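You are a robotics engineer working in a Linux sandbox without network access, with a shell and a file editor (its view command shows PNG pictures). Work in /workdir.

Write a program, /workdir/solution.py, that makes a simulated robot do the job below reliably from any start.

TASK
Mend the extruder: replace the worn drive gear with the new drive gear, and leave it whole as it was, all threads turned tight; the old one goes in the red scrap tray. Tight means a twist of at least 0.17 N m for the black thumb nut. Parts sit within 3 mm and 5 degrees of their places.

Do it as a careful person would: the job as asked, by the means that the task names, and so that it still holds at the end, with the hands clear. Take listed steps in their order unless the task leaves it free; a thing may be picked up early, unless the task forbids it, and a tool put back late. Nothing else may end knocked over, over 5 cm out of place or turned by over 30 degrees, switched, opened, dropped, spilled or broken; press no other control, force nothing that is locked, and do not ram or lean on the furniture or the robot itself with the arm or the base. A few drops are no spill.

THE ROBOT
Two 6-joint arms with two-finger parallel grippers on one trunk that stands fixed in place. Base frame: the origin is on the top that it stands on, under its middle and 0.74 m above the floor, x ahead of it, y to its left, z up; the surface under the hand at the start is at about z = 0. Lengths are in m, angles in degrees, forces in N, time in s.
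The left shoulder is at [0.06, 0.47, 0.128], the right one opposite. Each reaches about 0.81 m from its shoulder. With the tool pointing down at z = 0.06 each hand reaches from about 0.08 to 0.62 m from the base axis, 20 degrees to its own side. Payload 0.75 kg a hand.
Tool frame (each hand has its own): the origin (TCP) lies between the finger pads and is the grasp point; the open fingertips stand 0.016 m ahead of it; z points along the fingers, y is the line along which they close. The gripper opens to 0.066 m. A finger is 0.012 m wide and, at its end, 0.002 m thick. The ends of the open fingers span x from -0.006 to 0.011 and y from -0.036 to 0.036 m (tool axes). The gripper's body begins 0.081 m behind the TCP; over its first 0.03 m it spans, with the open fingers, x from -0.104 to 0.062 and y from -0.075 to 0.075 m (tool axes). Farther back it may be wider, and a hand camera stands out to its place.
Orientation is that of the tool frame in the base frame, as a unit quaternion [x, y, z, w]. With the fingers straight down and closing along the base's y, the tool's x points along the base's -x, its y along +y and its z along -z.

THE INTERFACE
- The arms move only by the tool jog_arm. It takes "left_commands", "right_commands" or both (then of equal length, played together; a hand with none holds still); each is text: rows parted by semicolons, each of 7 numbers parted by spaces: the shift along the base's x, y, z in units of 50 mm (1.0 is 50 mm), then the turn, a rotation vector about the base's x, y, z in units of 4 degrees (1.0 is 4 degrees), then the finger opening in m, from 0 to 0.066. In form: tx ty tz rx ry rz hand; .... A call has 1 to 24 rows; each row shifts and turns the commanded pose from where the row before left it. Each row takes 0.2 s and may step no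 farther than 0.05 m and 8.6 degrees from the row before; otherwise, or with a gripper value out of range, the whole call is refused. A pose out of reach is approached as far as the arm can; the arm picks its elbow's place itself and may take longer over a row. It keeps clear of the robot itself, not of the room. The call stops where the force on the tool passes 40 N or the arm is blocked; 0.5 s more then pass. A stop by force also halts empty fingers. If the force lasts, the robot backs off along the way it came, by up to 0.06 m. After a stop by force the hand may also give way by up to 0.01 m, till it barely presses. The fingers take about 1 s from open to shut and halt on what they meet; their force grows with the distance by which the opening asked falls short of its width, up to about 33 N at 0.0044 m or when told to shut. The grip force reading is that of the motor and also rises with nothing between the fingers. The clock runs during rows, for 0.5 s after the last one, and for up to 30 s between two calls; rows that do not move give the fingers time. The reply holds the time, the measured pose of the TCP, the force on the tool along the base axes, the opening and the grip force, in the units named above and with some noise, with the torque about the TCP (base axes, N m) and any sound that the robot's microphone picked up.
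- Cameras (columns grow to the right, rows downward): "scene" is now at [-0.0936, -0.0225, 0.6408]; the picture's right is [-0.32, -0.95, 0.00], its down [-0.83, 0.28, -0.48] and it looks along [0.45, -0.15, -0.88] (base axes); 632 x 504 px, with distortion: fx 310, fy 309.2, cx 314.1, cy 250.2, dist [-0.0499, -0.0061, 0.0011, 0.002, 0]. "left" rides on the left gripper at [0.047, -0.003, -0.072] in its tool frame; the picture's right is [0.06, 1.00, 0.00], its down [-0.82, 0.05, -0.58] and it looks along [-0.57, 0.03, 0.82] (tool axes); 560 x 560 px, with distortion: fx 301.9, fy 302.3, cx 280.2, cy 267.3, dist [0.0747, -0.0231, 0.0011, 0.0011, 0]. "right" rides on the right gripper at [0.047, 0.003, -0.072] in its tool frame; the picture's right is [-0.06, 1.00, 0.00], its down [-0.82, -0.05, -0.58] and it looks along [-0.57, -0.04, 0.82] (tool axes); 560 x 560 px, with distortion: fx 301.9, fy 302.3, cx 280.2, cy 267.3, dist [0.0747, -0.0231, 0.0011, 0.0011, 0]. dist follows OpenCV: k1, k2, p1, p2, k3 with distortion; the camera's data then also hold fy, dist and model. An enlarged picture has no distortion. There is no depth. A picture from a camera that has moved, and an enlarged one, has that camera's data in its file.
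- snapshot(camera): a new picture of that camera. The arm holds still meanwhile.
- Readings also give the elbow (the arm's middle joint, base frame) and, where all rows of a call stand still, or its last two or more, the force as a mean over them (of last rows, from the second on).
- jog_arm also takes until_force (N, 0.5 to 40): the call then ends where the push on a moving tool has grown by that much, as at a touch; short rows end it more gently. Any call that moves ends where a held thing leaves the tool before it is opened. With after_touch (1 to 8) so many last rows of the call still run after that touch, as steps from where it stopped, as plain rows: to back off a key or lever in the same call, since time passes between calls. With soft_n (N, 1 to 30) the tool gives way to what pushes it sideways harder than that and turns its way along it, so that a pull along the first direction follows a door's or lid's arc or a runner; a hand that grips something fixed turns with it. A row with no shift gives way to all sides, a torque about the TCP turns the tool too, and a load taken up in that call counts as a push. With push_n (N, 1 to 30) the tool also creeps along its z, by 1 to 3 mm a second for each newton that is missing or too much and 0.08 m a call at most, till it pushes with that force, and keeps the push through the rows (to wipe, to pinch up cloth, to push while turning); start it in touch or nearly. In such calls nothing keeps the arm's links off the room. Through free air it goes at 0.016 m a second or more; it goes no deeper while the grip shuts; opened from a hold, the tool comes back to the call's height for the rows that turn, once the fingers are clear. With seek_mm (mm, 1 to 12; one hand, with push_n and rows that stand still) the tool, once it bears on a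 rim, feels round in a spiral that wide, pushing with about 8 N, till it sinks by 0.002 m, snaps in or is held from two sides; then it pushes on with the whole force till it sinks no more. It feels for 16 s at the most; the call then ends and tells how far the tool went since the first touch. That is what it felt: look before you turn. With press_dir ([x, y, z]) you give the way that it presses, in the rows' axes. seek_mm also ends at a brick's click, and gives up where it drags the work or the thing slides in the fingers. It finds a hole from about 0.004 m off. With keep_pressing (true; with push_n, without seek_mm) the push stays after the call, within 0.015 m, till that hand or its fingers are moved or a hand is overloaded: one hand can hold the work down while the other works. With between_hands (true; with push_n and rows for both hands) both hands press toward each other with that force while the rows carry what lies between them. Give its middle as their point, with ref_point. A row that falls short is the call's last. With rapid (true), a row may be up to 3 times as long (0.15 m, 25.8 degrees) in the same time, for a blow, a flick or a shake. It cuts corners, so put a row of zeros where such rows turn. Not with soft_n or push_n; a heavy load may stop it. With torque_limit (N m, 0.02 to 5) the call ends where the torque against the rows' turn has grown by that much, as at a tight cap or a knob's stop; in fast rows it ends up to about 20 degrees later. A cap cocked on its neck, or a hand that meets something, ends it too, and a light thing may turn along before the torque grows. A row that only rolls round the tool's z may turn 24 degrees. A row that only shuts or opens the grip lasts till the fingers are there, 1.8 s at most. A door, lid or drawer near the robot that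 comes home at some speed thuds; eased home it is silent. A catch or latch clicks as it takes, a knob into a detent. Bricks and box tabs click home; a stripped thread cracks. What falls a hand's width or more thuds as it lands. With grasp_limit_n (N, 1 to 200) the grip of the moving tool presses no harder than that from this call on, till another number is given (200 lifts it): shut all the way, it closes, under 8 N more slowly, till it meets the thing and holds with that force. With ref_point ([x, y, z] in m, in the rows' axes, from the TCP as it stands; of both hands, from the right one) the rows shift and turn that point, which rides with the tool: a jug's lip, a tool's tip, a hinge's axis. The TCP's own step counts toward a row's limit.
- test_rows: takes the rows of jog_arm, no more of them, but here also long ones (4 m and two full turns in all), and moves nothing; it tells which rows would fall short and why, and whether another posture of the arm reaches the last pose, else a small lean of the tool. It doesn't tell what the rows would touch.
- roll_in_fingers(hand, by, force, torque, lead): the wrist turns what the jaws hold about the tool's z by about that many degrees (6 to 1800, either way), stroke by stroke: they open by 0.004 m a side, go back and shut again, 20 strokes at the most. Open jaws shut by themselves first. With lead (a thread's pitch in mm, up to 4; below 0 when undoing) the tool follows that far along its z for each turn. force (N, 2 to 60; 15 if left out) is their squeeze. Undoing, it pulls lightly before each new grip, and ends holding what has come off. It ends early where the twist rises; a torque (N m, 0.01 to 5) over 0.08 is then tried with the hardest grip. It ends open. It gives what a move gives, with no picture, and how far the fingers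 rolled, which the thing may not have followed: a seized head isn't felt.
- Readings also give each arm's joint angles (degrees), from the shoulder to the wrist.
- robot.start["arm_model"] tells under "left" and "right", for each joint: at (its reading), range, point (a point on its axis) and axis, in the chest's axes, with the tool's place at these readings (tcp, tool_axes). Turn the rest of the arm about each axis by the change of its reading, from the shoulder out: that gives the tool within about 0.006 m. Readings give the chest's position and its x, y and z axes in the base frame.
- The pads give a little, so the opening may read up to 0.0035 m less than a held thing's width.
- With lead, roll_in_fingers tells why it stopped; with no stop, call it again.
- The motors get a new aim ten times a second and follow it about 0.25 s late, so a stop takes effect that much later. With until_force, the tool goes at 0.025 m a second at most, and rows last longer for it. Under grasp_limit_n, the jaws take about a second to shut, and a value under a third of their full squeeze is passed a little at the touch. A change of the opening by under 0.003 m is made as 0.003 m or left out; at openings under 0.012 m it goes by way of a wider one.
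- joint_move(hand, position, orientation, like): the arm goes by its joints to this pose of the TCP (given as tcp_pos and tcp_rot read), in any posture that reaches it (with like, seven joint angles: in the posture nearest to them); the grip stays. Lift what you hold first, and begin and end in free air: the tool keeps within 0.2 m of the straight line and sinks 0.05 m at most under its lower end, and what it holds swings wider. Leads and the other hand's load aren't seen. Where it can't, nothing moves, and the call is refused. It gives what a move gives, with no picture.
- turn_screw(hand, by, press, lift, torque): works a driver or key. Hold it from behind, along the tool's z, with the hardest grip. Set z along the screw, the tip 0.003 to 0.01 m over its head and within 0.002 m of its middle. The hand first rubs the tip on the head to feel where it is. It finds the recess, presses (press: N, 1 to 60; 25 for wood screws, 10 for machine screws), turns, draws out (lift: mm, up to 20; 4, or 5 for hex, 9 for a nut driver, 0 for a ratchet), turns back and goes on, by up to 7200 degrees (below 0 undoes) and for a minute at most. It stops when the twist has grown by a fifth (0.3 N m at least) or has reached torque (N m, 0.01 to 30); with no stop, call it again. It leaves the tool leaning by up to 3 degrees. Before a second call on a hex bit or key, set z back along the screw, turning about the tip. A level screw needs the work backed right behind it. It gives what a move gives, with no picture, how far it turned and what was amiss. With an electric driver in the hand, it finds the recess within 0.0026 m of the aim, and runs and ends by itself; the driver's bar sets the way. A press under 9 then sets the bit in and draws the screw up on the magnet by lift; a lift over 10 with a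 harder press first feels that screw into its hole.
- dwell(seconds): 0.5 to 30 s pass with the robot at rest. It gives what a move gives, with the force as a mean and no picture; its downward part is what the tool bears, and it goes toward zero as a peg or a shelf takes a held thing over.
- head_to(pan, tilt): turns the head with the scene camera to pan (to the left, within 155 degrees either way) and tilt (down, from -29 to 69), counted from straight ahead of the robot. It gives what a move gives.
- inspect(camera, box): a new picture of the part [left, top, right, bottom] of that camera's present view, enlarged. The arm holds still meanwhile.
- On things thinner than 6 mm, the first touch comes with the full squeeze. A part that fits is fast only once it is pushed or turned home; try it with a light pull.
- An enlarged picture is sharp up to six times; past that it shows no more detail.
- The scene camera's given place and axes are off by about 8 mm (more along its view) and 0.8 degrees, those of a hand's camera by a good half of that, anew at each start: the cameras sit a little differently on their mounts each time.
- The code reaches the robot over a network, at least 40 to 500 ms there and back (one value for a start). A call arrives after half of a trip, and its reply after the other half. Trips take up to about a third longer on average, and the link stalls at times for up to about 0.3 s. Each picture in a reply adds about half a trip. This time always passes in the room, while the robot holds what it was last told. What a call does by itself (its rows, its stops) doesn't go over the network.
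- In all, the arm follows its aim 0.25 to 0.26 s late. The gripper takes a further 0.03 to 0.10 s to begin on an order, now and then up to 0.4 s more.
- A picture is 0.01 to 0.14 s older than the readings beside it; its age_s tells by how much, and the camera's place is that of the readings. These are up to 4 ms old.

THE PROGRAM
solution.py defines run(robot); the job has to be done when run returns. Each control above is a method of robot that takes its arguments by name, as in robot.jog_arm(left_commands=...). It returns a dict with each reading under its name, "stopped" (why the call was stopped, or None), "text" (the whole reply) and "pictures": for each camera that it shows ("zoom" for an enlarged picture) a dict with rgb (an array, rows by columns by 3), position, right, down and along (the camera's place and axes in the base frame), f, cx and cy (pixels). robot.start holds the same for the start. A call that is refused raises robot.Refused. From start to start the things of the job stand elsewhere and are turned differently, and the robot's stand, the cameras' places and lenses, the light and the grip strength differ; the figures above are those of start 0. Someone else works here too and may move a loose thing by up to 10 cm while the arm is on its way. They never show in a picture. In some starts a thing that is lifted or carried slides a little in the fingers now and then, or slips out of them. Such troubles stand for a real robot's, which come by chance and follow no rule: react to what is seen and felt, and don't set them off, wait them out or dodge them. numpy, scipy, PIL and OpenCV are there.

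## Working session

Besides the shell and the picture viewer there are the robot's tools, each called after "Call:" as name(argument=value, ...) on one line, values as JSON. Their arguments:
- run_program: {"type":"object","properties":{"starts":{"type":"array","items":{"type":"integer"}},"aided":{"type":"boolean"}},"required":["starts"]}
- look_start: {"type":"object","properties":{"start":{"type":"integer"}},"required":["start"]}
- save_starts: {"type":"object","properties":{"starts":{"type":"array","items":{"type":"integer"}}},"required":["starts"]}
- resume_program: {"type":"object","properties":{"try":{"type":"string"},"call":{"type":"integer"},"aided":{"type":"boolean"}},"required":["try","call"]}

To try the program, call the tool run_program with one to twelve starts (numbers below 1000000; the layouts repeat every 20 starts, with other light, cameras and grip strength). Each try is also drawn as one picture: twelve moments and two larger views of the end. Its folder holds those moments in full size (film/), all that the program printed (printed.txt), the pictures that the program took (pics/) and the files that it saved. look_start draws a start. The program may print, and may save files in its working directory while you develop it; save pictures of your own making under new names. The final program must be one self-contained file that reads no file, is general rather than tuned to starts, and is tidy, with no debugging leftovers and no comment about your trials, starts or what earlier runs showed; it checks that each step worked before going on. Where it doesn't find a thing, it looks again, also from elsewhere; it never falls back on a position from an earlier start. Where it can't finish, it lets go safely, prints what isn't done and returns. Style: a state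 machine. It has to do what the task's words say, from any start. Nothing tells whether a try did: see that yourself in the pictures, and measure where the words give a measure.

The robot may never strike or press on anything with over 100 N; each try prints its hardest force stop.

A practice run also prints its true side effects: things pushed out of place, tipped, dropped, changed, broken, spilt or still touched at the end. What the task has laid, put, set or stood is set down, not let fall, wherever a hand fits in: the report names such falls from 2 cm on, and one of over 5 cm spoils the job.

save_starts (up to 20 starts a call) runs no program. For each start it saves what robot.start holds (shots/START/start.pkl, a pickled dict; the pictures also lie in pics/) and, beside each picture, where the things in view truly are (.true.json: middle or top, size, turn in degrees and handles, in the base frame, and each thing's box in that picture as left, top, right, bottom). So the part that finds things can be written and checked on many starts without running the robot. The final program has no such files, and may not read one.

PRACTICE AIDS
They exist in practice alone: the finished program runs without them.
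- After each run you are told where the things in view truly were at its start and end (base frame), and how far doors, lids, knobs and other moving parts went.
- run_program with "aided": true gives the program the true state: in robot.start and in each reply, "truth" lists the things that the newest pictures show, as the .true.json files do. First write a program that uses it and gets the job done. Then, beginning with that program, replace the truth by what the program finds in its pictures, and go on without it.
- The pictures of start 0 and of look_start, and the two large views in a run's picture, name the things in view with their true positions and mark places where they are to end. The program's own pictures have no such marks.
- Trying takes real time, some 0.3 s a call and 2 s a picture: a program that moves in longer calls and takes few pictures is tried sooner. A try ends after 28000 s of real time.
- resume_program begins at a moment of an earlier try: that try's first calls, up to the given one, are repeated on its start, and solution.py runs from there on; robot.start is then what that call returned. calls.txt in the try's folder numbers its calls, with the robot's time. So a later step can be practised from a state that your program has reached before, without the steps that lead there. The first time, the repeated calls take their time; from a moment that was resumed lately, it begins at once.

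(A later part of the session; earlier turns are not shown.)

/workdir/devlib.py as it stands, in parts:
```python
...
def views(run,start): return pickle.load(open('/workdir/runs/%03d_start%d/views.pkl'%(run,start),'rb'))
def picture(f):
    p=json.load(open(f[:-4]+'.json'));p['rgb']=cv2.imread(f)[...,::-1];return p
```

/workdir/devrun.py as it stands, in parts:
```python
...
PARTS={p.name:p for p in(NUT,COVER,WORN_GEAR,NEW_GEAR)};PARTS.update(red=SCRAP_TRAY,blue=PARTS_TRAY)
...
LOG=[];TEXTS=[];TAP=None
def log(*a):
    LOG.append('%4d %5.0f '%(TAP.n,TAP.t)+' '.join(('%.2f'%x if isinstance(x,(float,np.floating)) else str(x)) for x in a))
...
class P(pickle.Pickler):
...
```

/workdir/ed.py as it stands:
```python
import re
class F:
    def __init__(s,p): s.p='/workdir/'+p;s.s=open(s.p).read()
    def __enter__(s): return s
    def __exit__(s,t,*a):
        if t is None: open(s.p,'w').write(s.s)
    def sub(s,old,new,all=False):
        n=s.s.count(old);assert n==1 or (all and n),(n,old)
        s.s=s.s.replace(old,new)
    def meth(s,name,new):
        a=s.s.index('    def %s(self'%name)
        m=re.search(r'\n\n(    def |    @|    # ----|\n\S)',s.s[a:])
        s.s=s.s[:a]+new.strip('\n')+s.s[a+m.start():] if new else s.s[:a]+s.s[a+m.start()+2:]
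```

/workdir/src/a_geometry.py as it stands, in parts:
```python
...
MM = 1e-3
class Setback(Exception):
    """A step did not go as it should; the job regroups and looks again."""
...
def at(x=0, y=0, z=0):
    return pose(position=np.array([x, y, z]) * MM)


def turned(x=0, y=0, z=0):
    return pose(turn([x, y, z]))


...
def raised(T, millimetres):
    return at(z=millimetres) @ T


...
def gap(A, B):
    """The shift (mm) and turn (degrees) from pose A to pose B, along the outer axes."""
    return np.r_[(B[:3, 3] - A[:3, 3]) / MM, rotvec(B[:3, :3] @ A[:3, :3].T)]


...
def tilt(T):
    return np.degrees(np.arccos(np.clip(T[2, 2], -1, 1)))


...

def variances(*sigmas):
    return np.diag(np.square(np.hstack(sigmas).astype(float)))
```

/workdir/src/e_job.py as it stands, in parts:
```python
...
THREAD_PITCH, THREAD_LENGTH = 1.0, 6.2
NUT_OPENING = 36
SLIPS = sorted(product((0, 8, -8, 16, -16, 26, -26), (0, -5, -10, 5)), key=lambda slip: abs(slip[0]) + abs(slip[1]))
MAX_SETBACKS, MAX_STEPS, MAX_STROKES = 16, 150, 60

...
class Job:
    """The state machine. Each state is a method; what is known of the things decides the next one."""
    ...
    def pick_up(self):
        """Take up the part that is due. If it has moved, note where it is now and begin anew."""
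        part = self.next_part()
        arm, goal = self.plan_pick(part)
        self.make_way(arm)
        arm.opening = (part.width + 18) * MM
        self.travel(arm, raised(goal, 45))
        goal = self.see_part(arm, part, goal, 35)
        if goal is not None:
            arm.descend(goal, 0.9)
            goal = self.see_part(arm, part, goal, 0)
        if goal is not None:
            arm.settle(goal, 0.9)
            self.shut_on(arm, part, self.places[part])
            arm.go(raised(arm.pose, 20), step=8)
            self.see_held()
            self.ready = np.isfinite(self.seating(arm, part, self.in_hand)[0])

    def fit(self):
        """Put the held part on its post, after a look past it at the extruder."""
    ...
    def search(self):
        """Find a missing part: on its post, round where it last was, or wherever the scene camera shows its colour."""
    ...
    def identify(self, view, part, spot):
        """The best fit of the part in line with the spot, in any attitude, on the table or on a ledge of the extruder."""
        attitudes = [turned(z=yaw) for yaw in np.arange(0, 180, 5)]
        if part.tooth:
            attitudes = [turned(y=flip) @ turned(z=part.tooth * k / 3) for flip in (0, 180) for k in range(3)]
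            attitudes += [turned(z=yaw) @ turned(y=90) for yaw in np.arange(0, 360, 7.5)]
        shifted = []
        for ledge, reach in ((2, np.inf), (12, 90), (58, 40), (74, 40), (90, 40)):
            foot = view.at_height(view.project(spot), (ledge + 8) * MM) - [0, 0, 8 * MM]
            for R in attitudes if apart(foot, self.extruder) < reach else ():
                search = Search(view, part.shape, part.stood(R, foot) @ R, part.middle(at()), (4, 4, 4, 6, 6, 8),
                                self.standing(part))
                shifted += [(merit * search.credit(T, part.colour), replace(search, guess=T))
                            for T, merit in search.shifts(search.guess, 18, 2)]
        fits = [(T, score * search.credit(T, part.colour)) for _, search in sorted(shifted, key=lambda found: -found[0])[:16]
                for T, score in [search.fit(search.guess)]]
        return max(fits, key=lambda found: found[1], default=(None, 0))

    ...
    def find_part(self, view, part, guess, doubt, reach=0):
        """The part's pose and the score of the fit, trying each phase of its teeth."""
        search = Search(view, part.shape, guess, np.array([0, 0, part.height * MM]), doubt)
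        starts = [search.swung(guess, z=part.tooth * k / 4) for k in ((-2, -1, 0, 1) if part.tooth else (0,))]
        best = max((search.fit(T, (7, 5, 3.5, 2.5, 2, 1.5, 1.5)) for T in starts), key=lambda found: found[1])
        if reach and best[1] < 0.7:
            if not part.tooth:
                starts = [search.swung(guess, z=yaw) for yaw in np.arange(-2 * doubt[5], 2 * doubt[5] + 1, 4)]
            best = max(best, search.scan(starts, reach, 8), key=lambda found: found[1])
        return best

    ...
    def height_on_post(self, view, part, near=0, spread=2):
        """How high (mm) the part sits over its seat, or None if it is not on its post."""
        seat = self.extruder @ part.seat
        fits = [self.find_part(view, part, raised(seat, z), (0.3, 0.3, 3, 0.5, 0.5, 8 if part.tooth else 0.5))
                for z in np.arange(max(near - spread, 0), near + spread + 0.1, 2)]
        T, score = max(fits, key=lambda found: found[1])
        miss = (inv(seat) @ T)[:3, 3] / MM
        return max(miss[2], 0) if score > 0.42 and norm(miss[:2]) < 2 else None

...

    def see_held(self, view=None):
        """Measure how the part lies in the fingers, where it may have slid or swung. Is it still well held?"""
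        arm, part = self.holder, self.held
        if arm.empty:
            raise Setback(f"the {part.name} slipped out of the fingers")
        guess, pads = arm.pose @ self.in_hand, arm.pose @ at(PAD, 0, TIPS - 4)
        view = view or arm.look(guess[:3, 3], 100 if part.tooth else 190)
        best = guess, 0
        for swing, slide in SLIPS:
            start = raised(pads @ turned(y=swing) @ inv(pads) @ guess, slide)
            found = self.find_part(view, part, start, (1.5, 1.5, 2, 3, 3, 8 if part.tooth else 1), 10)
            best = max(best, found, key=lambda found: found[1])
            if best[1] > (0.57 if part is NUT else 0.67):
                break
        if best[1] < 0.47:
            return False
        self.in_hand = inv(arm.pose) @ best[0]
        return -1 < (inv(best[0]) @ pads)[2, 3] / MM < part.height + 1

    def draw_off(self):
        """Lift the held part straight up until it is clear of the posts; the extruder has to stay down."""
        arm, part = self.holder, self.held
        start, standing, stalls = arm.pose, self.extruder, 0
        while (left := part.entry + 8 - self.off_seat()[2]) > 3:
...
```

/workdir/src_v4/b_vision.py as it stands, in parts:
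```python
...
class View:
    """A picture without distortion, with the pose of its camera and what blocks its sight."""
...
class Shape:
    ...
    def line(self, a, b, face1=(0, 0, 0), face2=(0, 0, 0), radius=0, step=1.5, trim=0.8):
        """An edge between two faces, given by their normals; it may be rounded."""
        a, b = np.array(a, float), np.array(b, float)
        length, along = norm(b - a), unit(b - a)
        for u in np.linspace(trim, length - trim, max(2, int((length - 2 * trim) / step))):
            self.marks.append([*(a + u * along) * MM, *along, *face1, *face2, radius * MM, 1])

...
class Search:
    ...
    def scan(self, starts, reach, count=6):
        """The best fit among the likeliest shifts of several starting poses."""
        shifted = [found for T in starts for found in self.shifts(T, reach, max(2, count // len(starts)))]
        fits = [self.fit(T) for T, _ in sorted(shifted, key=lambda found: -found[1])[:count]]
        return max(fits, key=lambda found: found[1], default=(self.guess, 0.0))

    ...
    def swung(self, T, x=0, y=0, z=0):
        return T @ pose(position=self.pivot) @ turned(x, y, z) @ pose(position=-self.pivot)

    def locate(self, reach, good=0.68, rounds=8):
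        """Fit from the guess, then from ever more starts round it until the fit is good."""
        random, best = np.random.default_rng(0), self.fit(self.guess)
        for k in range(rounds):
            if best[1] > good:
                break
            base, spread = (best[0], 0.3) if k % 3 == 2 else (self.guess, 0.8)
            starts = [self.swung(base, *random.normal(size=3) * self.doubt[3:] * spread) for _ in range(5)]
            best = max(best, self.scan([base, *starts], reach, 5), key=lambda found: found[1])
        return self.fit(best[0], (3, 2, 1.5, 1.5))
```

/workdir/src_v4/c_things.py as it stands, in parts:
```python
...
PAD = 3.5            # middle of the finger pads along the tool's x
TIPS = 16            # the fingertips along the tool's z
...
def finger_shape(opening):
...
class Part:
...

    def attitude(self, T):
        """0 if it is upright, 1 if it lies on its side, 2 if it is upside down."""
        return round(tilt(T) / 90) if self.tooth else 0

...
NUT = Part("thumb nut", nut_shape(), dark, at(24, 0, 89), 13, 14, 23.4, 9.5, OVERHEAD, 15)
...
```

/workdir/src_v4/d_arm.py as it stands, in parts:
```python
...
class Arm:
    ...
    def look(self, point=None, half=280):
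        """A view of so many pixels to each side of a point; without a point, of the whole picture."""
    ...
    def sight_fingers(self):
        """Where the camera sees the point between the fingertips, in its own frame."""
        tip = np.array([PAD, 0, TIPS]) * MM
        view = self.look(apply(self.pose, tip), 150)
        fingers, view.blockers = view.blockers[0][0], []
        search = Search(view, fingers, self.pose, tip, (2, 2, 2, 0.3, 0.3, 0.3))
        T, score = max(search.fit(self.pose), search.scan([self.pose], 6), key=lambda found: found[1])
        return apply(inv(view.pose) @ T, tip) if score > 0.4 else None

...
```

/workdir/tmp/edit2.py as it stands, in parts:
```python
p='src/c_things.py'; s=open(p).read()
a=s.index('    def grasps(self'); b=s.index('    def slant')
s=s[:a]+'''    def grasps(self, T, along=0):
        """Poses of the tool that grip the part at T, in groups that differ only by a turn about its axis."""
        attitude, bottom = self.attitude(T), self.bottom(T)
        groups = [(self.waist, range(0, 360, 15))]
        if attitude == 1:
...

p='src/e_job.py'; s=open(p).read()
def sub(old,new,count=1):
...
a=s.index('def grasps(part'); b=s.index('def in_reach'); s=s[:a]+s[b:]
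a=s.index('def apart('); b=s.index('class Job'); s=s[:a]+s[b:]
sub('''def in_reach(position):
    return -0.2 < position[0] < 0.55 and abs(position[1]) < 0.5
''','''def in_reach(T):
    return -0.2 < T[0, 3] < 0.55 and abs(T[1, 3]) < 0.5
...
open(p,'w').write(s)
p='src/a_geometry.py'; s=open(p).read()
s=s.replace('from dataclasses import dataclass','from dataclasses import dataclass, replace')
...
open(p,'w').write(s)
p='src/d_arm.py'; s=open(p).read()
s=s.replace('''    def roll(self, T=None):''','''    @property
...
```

```bash
cd /workdir && python3 - <<'E'
from ed import F
with F('src/e_job.py') as f:
    f.meth('see_held','''
    def see_held(self, view=None):
        """Measure how the part lies in the fingers, where it may have slid or swung. Is it still well held?"""
        arm, part = self.holder, self.held
        if arm.empty:
            raise Setback(f"the {part.name} slipped out of the fingers")
        guess, pads = arm.pose @ part.squared(self.in_hand), arm.pose @ at(PAD, 0, TIPS - 4)
        view = view or arm.look(guess[:3, 3], 100 if part.tooth else 190)
        best, doubt = (guess, 0), (*DOUBT, 8 if part.tooth else 1)
        for swing, slide in SLIPS:
            start = raised(pads @ turned(y=swing) @ inv(pads) @ guess, slide)
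            best = max(best, self.find_part(view, part, start, doubt, 10), key=lambda found: found[1])
            if best[1] > (0.57 if part is NUT else 0.67):
                break
        T, score = best
        for _ in range(ROUNDS):
            if norm(gap(guess, T)[:3]) > 1:
                guess, (T, score) = T, self.find_part(view, part, T, doubt)
        if score < 0.47:
            return False
        self.in_hand = inv(arm.pose) @ T
        return -1 < (inv(T) @ pads)[2, 3] / MM < part.height + 1
''')
    f.sub("NUT_OPENING = 36\n","NUT_OPENING = 36\nDOUBT=(2,1.5,2,2.5,7);ROUNDS=2\n")
with F('src/c_things.py') as f:
    f.sub('''    def attitude(self, T):''','''    def squared(self, in_hand):
        """Its pose in the hand, turned by whole teeth so that its y lies along the fingers' closing line."""
        yaw = np.degrees(np.arctan2(-in_hand[1, 0], in_hand[1, 1]))
        return in_hand @ turned(z=self.tooth * round(yaw / self.tooth)) if self.tooth else in_hand

    def attitude(self, T):''')
E
sh mk.sh 'MAXSET=6'
cat > t10.py <<'E'
from devlib import *
import time,os,re
from multiprocessing import Pool
S.keep=lambda *a,**k:0
def held(run,st):
    fs=sorted((f for f in glob.glob('runs/%03d_start%d/pics/*.png'%(run,st)) if not f.split('/')[-1].startswith('000')),key=lambda f:int(f.split('/')[-1].split('_')[0]))
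    vs=views(run,st);tt=None
    for l in open('runs/%03d_start%d/log.txt'%(run,st)):
        w=l.split()
        if len(w)>3 and w[2]=='part':
            m=re.search(r', (\d+)\)$',l.strip());tt=m and int(m[1])
        if len(w)>3 and w[2]=='held':
            c=[v for v in vs if v['n']==int(w[0]) and v['tag']!='body']
            if c: yield fs[c[0]['pic']-1],max(c,key=lambda v:v['score']),float(w[-1]),(run,st,int(w[0])),tt
class A: empty=False
def see(f,v,w,in_hand):
    V=View(picture(f));V.pose=v['pose'];V.blockers=[(finger_shape(w*MM),v['blockers'][0])]
    j=Job.__new__(Job);a=A();a.pose=v['blockers'][0];a.width=w;j.holder=a;j.held=S.PARTS[v['tag']];j.in_hand=in_hand
    S.LOG.clear();r=j.see_held(V);sc=max(float(l.split(j.held.name)[1].split()[0]) for l in S.LOG if ' part' in l)
    return r,j.in_hand,sc,len(S.LOG)-1
def trial(x):
    f,v,w,key,tt=x;P=v['blockers'][0];H=inv(P)@v['T'];rg=np.random.default_rng(key[2]);pads=P@at(PAD,0,TIPS-4)
    for k in range(2): r0,H,sc0,_=see(f,v,w,H)
    sw,sl=rg.choice([0,1])*rg.uniform(-20,20),rg.choice([0,1,1])*rg.uniform(0,10)
    g=raised(pads@turned(y=sw)@inv(pads)@v['T'],sl);t=time.time()
    r,X,sc,n=see(f,v,w,inv(P)@g);D=inv(H)@X
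    return key,v['tag'],round(sw),round(sl),r,round(sc,2),round(sc0,2),n,D[:3,3]*1e3,round(tilt(D),1),np.array([tt,tilt(v['T']),tilt(P@H),tilt(P@X)]),round(time.time()-t,1)
if __name__=='__main__':
  D=[x for st in (0,13,14,15,16,17,19) for x in held(45,st)]
  for S.DOUBT,S.ROUNDS in eval(sys.argv[1]):
    with Pool(2) as p: R=p.map(trial,D)
    bad=[r for r in R if norm(r[8][:2])>.8 or abs(r[8][2])>1.5 or r[9]>3 or not r[4]]
    print(S.DOUBT,S.ROUNDS,len(R),len(bad),np.mean([r[-1] for r in R]))
    for tag in ('thumb nut','cover','worn gear','new gear'):
        t=np.array([r[10] for r in R if r[1]==tag]);print(' ',tag,np.sqrt(((t[:,1:]-t[:,:1])**2).mean(0)),abs(t[:,1:]-t[:,:1]).max(0))
    for r in bad: print(*r)
E
OMP_NUM_THREADS=1 python3 t10.py '[((2,1.5,2,2.5,7),2),((2,1.5,2,2.5,4),4)]'
```

```text
(2, 1.5, 2, 2.5, 7) 2 114 21 0.3157894736842105
  thumb nut [1.06 1.24 3.56] [ 4.08  4.02 10.82]
  cover [0.54 0.56 0.6 ] [0.94 0.97 1.22]
  worn gear [1.25 1.29 1.3 ] [1.97 2.09 2.12]
  new gear [1.33 1.52 2.23] [3.46 3.45 5.99]
(45, 0, 265) thumb nut -16 0 True 0.65 0.76 1 [ 2.05 -0.24  0.16] 8.6 [1.   0.37 0.38 9.  ] 0.2
(45, 0, 270) thumb nut 14 5 True 0.71 0.73 2 [-1.69 -0.1   1.88] 9.3 [0.   0.77 2.98 6.31] 0.2
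(45, 0, 274) thumb nut -11 5 True 0.76 0.76 3 [ 0.9  -0.15  0.21] 4.2 [0.   2.14 2.46 4.3 ] 0.4
(45, 13, 215) new gear -18 10 True 0.83 0.9 7 [ 1.79 -0.47  0.43] 5.4 [0.   1.19 1.12 4.4 ] 1.0
(45, 13, 229) new gear 17 0 True 0.89 0.89 3 [-0.68  0.58  0.01] 2.6 [0.   1.85 1.85 2.78] 0.3
(45, 13, 319) thumb nut 15 0 True 0.71 0.76 1 [-1.94 -0.12  0.54] 8.0 [0.   0.45 0.42 8.37] 0.2
(45, 14, 208) new gear 7 2 True 0.87 0.93 2 [-1.03 -0.44  0.13] 3.3 [1.   0.66 0.64 2.96] 0.1
(45, 14, 294) thumb nut 0 6 True 0.8 0.75 2 [0.06 0.11 1.54] 0.6 [1.   0.27 0.28 0.38] 0.1
(45, 15, 217) new gear 9 7 True 0.84 0.92 2 [-1.97  0.28  0.41] 5.8 [0.   0.51 0.49 5.99] 0.1
(45, 15, 237) new gear -17 2 True 0.89 0.91 3 [ 0.98 -0.18  0.15] 2.9 [0.   0.61 0.65 2.56] 0.3
(45, 15, 294) thumb nut 0 6 True 0.8 0.78 2 [-0.07 -0.03  1.58] 0.2 [0.   0.74 0.73 0.83] 0.1
(45, 15, 300) thumb nut 0 4 True 0.79 0.82 2 [-0.16  0.05  1.84] 0.6 [1.   1.09 1.05 0.8 ] 0.1
(45, 15, 309) thumb nut -18 0 True 0.75 0.81 1 [ 2.33  0.55 -0.07] 10.8 [ 0.    0.1   0.12 10.82] 0.3
(45, 15, 317) thumb nut 0 10 True 0.82 0.76 3 [ 0.53 -0.03  1.51] 2.6 [2.   0.91 1.05 1.62] 0.4
(45, 16, 204) new gear 12 6 True 0.85 0.84 6 [-0.59  0.85  0.15] 3.0 [3.   0.47 0.82 2.33] 0.8
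(45, 16, 285) thumb nut -10 0 True 0.64 0.75 1 [ 1.44 -0.07  0.23] 6.9 [0.   0.5  0.46 6.61] 0.2
(45, 17, 276) thumb nut -18 3 True 0.7 0.79 2 [ 1.56 -0.01  0.66] 7.1 [1.   0.69 0.69 7.  ] 0.1
(45, 17, 281) thumb nut 16 2 True 0.7 0.76 2 [-1.09 -0.3   0.65] 5.0 [1.   0.4  1.84 6.72] 0.3
(45, 19, 248) new gear 9 0 True 0.86 0.9 1 [-1.6  -0.29  0.21] 4.8 [0.   1.06 1.24 3.73] 0.1
(45, 19, 323) thumb nut 13 0 True 0.72 0.78 1 [-1.88 -0.15 -0.92] 7.6 [1.   1.   0.91 6.79] 0.1
(45, 19, 333) thumb nut 0 6 True 0.76 0.74 2 [ 1.19 -0.68  1.86] 5.2 [5.   0.92 0.98 5.64] 0.3
(2, 1.5, 2, 2.5, 4) 4 114 25 0.43333333333333335
  thumb nut [1.06 1.21 3.72] [ 4.08  4.04 11.19]
  cover [0.54 0.55 0.61] [0.94 0.97 1.23]
  worn gear [1.25 1.29 1.3 ] [1.97 2.09 2.1 ]
  new gear [1.33 1.47 3.72] [ 3.46  3.45 13.62]
(45, 0, 216) new gear 9 4 True 0.81 0.88 2 [-2.07 -0.07  0.85] 6.0 [3.   2.15 2.34 4.23] 0.1
(45, 0, 265) thumb nut -16 0 True 0.65 0.76 1 [ 2.11 -0.32  0.18] 9.0 [1.   0.37 0.37 9.38] 0.2
(45, 0, 270) thumb nut 14 5 True 0.71 0.74 2 [-1.84 -0.06  0.49] 8.5 [0.   0.77 2.06 6.47] 0.3
(45, 0, 274) thumb nut -11 5 True 0.75 0.76 3 [ 0.9  -0.15  0.21] 4.2 [0.   2.14 2.46 4.32] 0.3
(45, 13, 215) new gear -18 10 True 0.83 0.9 8 [ 1.81 -0.48  0.48] 5.4 [0.   1.19 1.11 4.48] 1.2
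(45, 13, 220) new gear -13 9 True 0.81 0.9 3 [ 1.88 -0.32  0.44] 5.5 [1.   0.63 0.69 6.23] 0.3
(45, 13, 229) new gear 17 0 True 0.68 0.89 1 [-4.33  1.16  1.38] 13.2 [ 0.    1.85  1.85 13.62] 0.2
(45, 13, 319) thumb nut 15 0 True 0.62 0.76 1 [-1.85 -0.16  0.74] 8.3 [0.   0.45 0.43 8.72] 0.2
(45, 14, 208) new gear 7 2 True 0.86 0.93 2 [-1.03 -0.25  0.1 ] 3.1 [1.   0.66 0.64 2.7 ] 0.1
(45, 14, 294) thumb nut 0 6 True 0.8 0.75 2 [0.06 0.11 1.54] 0.6 [1.   0.27 0.27 0.38] 0.1
(45, 14, 306) thumb nut -8 0 True 0.71 0.82 1 [1.11 0.21 0.36] 5.0 [1.   0.7  0.68 4.44] 0.1
(45, 15, 217) new gear 9 7 True 0.84 0.92 2 [-1.95  0.28  0.4 ] 5.7 [0.   0.51 0.48 5.93] 0.1
(45, 15, 237) new gear -17 2 True 0.89 0.91 5 [ 0.92 -0.36  0.16] 2.9 [0.   0.61 0.65 2.43] 0.6
(45, 15, 294) thumb nut 0 6 True 0.8 0.77 2 [-0.07 -0.04  1.58] 0.2 [0.   0.74 0.75 0.85] 0.1
(45, 15, 300) thumb nut 0 4 True 0.79 0.82 2 [-0.16  0.05  1.84] 0.6 [1.   1.09 1.05 0.8 ] 0.1
(45, 15, 309) thumb nut -18 0 True 0.73 0.81 1 [ 2.41  0.51 -0.01] 11.2 [ 0.    0.1   0.12 11.19] 0.3
(45, 15, 317) thumb nut 0 10 True 0.82 0.76 3 [ 0.54 -0.03  1.51] 2.6 [2.   0.91 1.08 1.62] 0.4
(45, 16, 204) new gear 12 6 True 0.85 0.84 6 [-0.59  0.85  0.15] 3.0 [3.   0.47 0.83 2.33] 0.8
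(45, 16, 285) thumb nut -10 0 True 0.63 0.75 1 [ 1.47 -0.14  0.26] 7.0 [0.   0.5  0.44 6.77] 0.2
(45, 17, 276) thumb nut -18 3 True 0.71 0.79 2 [ 1.56 -0.01  0.66] 7.1 [1.   0.69 0.7  7.02] 0.3
(45, 17, 281) thumb nut 16 2 True 0.7 0.76 2 [-1.14 -0.33  0.65] 5.3 [1.   0.4  1.73 6.89] 0.3
(45, 19, 229) new gear 17 0 True 0.81 0.87 2 [-1.9   0.27  0.29] 5.6 [2.   2.23 2.3  7.9 ] 0.1
(45, 19, 248) new gear 9 0 True 0.87 0.9 1 [-1.64 -0.39  0.31] 4.9 [0.   1.06 1.24 3.87] 0.1
(45, 19, 323) thumb nut 13 0 True 0.72 0.77 1 [-1.93 -0.12 -0.93] 7.9 [1.   1.   0.87 7.04] 0.1
(45, 19, 333) thumb nut 0 6 True 0.74 0.74 2 [ 0.47 -0.55  0.92] 3.1 [5.   0.92 0.96 3.91] 0.1
```

```bash
cd /workdir && python3 - <<'E'
from ed import F
with F('src/e_job.py') as f:
    f.meth('see_held','''
    def see_held(self, view=None):
        """Measure how the part lies in the fingers, where it may have slid or swung. Is it still well held?"""
        arm, part = self.holder, self.held
        if arm.empty:
            raise Setback(f"the {part.name} slipped out of the fingers")
        guess, pads = arm.pose @ part.squared(self.in_hand), arm.pose @ at(PAD, 0, TIPS - 4)
        view = view or arm.look(guess[:3, 3], 100 if part.tooth else 190)
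        best, doubt = (guess, 0), (*DOUBT, 8 if part.tooth else 1)
        for swing, slide in SLIPS:
            start = raised(pads @ turned(y=swing) @ inv(pads) @ guess, slide)
            best = likeliest([best, self.find_part(view, part, start, doubt, 10)])
            if best[1] > (0.57 if part is NUT else 0.67):
                break
        for _ in range(4):
            starts = [best[0] @ at(z=part.height) @ turned(y=swing) @ at(z=-part.height) for swing in (0, -6, 6)]
            better = likeliest(self.find_part(view, part, start, doubt) for start in starts)
            if better[1] < best[1] + ROUNDS:
                break
            best = better
        if best[1] < 0.47:
            return False
        self.in_hand = inv(arm.pose) @ best[0]
        return -1 < (inv(best[0]) @ pads)[2, 3] / MM < part.height + 1
''')
    f.sub("SLIPS = sorted(product((0, 8, -8, 16, -16, 26, -26),","SLIPS = sorted(product((0, 12, -12, 25, -25),")
    f.sub("best = max((search.fit(T, (7, 5, 3.5, 2.5, 2, 1.5, 1.5)) for T in starts), key=lambda found: found[1])","best = likeliest(search.fit(T, (7, 5, 3.5, 2.5, 2, 1.5, 1.5)) for T in starts)")
    f.sub("best = max(best, search.scan(starts, reach, 8), key=lambda found: found[1])","best = likeliest([best, search.scan(starts, reach, 8)])")
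    f.sub("return max(fits, key=lambda found: found[1], default=(None, 0))","return likeliest(fits)")
    f.sub("T, score = max(fits, key=lambda found: found[1])","T, score = likeliest(fits)")
with F('src/d_arm.py') as f:
    f.sub("max(search.fit(self.pose), search.scan([self.pose], 6), key=lambda found: found[1])","likeliest([search.fit(self.pose), search.scan([self.pose], 6)])")
with F('src/b_vision.py') as f:
    f.sub("return max(fits, key=lambda found: found[1], default=(self.guess, 0.0))","return likeliest([(self.guess, 0.0), *fits])")
    f.sub("best = max(best, self.scan([base, *starts], reach, 5), key=lambda found: found[1])","best = likeliest([best, self.scan([base, *starts], reach, 5)])")
with F('src/a_geometry.py') as f:
    f.sub('''def variances(''','''def likeliest(fits):
    """Of pairs of a pose and a score, the one that scores best."""
    return max(fits, key=lambda fit: fit[1], default=(None, 0))


def variances(''')
E
sh mk.sh 'MAXSET=6'
OMP_NUM_THREADS=1 python3 t10.py '[((2,1.5,2,2.5,7),.01),((1.5,1.5,2,3,4),.01)]'
```

```text
(2, 1.5, 2, 2.5, 7) 0.01 114 12 0.4596491228070176
  thumb nut [1.06 1.46 1.68] [4.08 5.5  5.84]
  cover [0.54 0.56 0.61] [0.94 0.97 1.04]
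  worn gear [1.25 1.29 1.31] [1.97 2.09 2.07]
  new gear [1.33 1.86 2.06] [3.46 4.08 4.4 ]
(45, 0, 201) new gear 0 5 True 0.94 0.92 10 [-0.53  1.31  0.05] 4.1 [3.   1.38 6.51 5.64] 0.5
(45, 0, 270) thumb nut 14 5 True 0.75 0.76 7 [ 1.29 -0.23  1.62] 5.5 [0.   0.77 5.5  0.35] 0.5
(45, 13, 229) new gear 17 0 True 0.91 0.9 7 [ 0.03  1.21 -0.09] 3.5 [0.   1.85 1.85 1.98] 0.5
(45, 13, 319) thumb nut 15 0 True 0.73 0.76 7 [-1.16 -0.05  0.15] 5.3 [0.   0.45 0.42 5.63] 0.5
(45, 14, 218) new gear 4 8 True 0.84 0.88 7 [1.98 0.58 0.49] 6.0 [1.   0.62 0.62 5.4 ] 0.3
(45, 14, 294) thumb nut 0 6 True 0.8 0.75 4 [0.06 0.12 1.62] 0.6 [1.   0.27 0.28 0.4 ] 0.2
(45, 15, 237) new gear -17 2 True 0.9 0.91 7 [ 0.86 -0.38  0.17] 2.7 [0.   0.61 0.65 2.27] 0.5
(45, 15, 294) thumb nut 0 6 True 0.8 0.82 4 [-0.15 -0.02  2.85] 0.4 [0.   0.74 0.59 0.87] 0.2
(45, 15, 300) thumb nut 0 4 True 0.81 0.82 7 [1.05 0.09 0.15] 4.8 [1.   1.09 1.05 4.29] 0.4
(45, 15, 317) thumb nut 0 10 True 0.82 0.76 5 [ 0.53 -0.02  1.55] 2.6 [2.   0.91 1.05 1.6 ] 0.4
(45, 19, 316) thumb nut 0 10 True 0.75 0.75 7 [-1.51  0.13  0.36] 6.1 [1.   1.33 1.52 6.84] 0.6
(45, 19, 333) thumb nut 0 6 True 0.77 0.75 7 [ 1.41 -0.58  1.9 ] 6.0 [5.   0.92 1.03 6.01] 0.6
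(1.5, 1.5, 2, 3, 4) 0.01 114 14 0.5096491228070175
  thumb nut [1.06 1.47 1.57] [4.08 5.49 5.85]
  cover [0.54 0.56 0.61] [0.94 0.97 1.02]
  worn gear [1.25 1.29 1.29] [1.97 2.09 2.11]
  new gear [1.33 1.82 2.16] [3.46 4.1  4.4 ]
(45, 0, 201) new gear 0 5 True 0.94 0.92 10 [-0.54  1.32  0.06] 4.2 [3.   1.38 6.52 5.64] 0.5
(45, 0, 270) thumb nut 14 5 True 0.75 0.77 7 [ 1.26 -0.32  1.59] 5.4 [0.   0.77 5.49 0.38] 0.5
(45, 13, 229) new gear 17 0 True 0.9 0.9 10 [ 0.93  0.82 -0.01] 3.6 [0.   1.85 1.85 2.07] 0.7
(45, 13, 319) thumb nut 15 0 True 0.74 0.76 10 [0.72 0.38 0.3 ] 3.6 [0.   0.45 0.43 3.15] 0.7
(45, 14, 208) new gear 7 2 True 0.87 0.93 4 [-1.1  -0.49  0.36] 3.5 [1.   0.66 0.64 3.2 ] 0.2
(45, 14, 218) new gear 4 8 True 0.84 0.88 7 [1.98 0.59 0.5 ] 6.0 [1.   0.62 0.62 5.4 ] 0.5
(45, 14, 294) thumb nut 0 6 True 0.8 0.75 4 [0.06 0.12 1.62] 0.6 [1.   0.27 0.28 0.38] 0.2
(45, 15, 237) new gear -17 2 True 0.9 0.91 8 [ 0.87 -0.38  0.18] 2.8 [0.   0.61 0.64 2.32] 0.7
(45, 15, 294) thumb nut 0 6 True 0.8 0.77 4 [-0.08 -0.03  1.64] 0.2 [0.   0.74 0.75 0.9 ] 0.2
(45, 15, 300) thumb nut 0 4 True 0.81 0.82 7 [1.16 0.23 0.2 ] 5.4 [1.   1.09 1.05 4.96] 0.4
(45, 15, 317) thumb nut 0 10 True 0.82 0.76 5 [ 0.53 -0.02  1.55] 2.6 [2.   0.91 1.04 1.59] 0.5
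(45, 17, 221) new gear 0 9 True 0.86 0.87 7 [ 1.6  -0.27  0.21] 4.8 [1.   1.12 1.12 3.71] 0.3
(45, 19, 316) thumb nut 0 10 True 0.75 0.75 7 [-1.52  0.03  0.32] 6.1 [1.   1.33 1.54 6.85] 0.5
(45, 19, 333) thumb nut 0 6 True 0.77 0.74 7 [ 1.48 -0.41  1.96] 6.0 [5.   0.92 0.98 6.19] 0.4
```

```bash
cd /workdir && OMP_NUM_THREADS=1 python3 t10.py '[((1.5,1.5,2,2.5,5),.025),((1.5,1.5,2,2.5,5),.018)]' | grep -v '^(45'
```

```text
(1.5, 1.5, 2, 2.5, 5) 0.025 114 15 0.44210526315789467
  thumb nut [1.06 1.46 2.3 ] [ 4.08  5.45 10.92]
  cover [0.54 0.56 0.65] [0.94 0.97 1.53]
  worn gear [1.25 1.29 1.32] [1.97 2.09 2.22]
  new gear [1.33 1.76 2.25] [3.46 4.08 4.4 ]
(1.5, 1.5, 2, 2.5, 5) 0.018 114 14 0.43070175438596486
  thumb nut [1.06 1.45 1.47] [4.08 5.45 5.86]
  cover [0.54 0.56 0.65] [0.94 0.97 1.53]
  worn gear [1.25 1.29 1.31] [1.97 2.09 2.22]
  new gear [1.33 1.76 2.19] [3.46 4.08 4.4 ]
```

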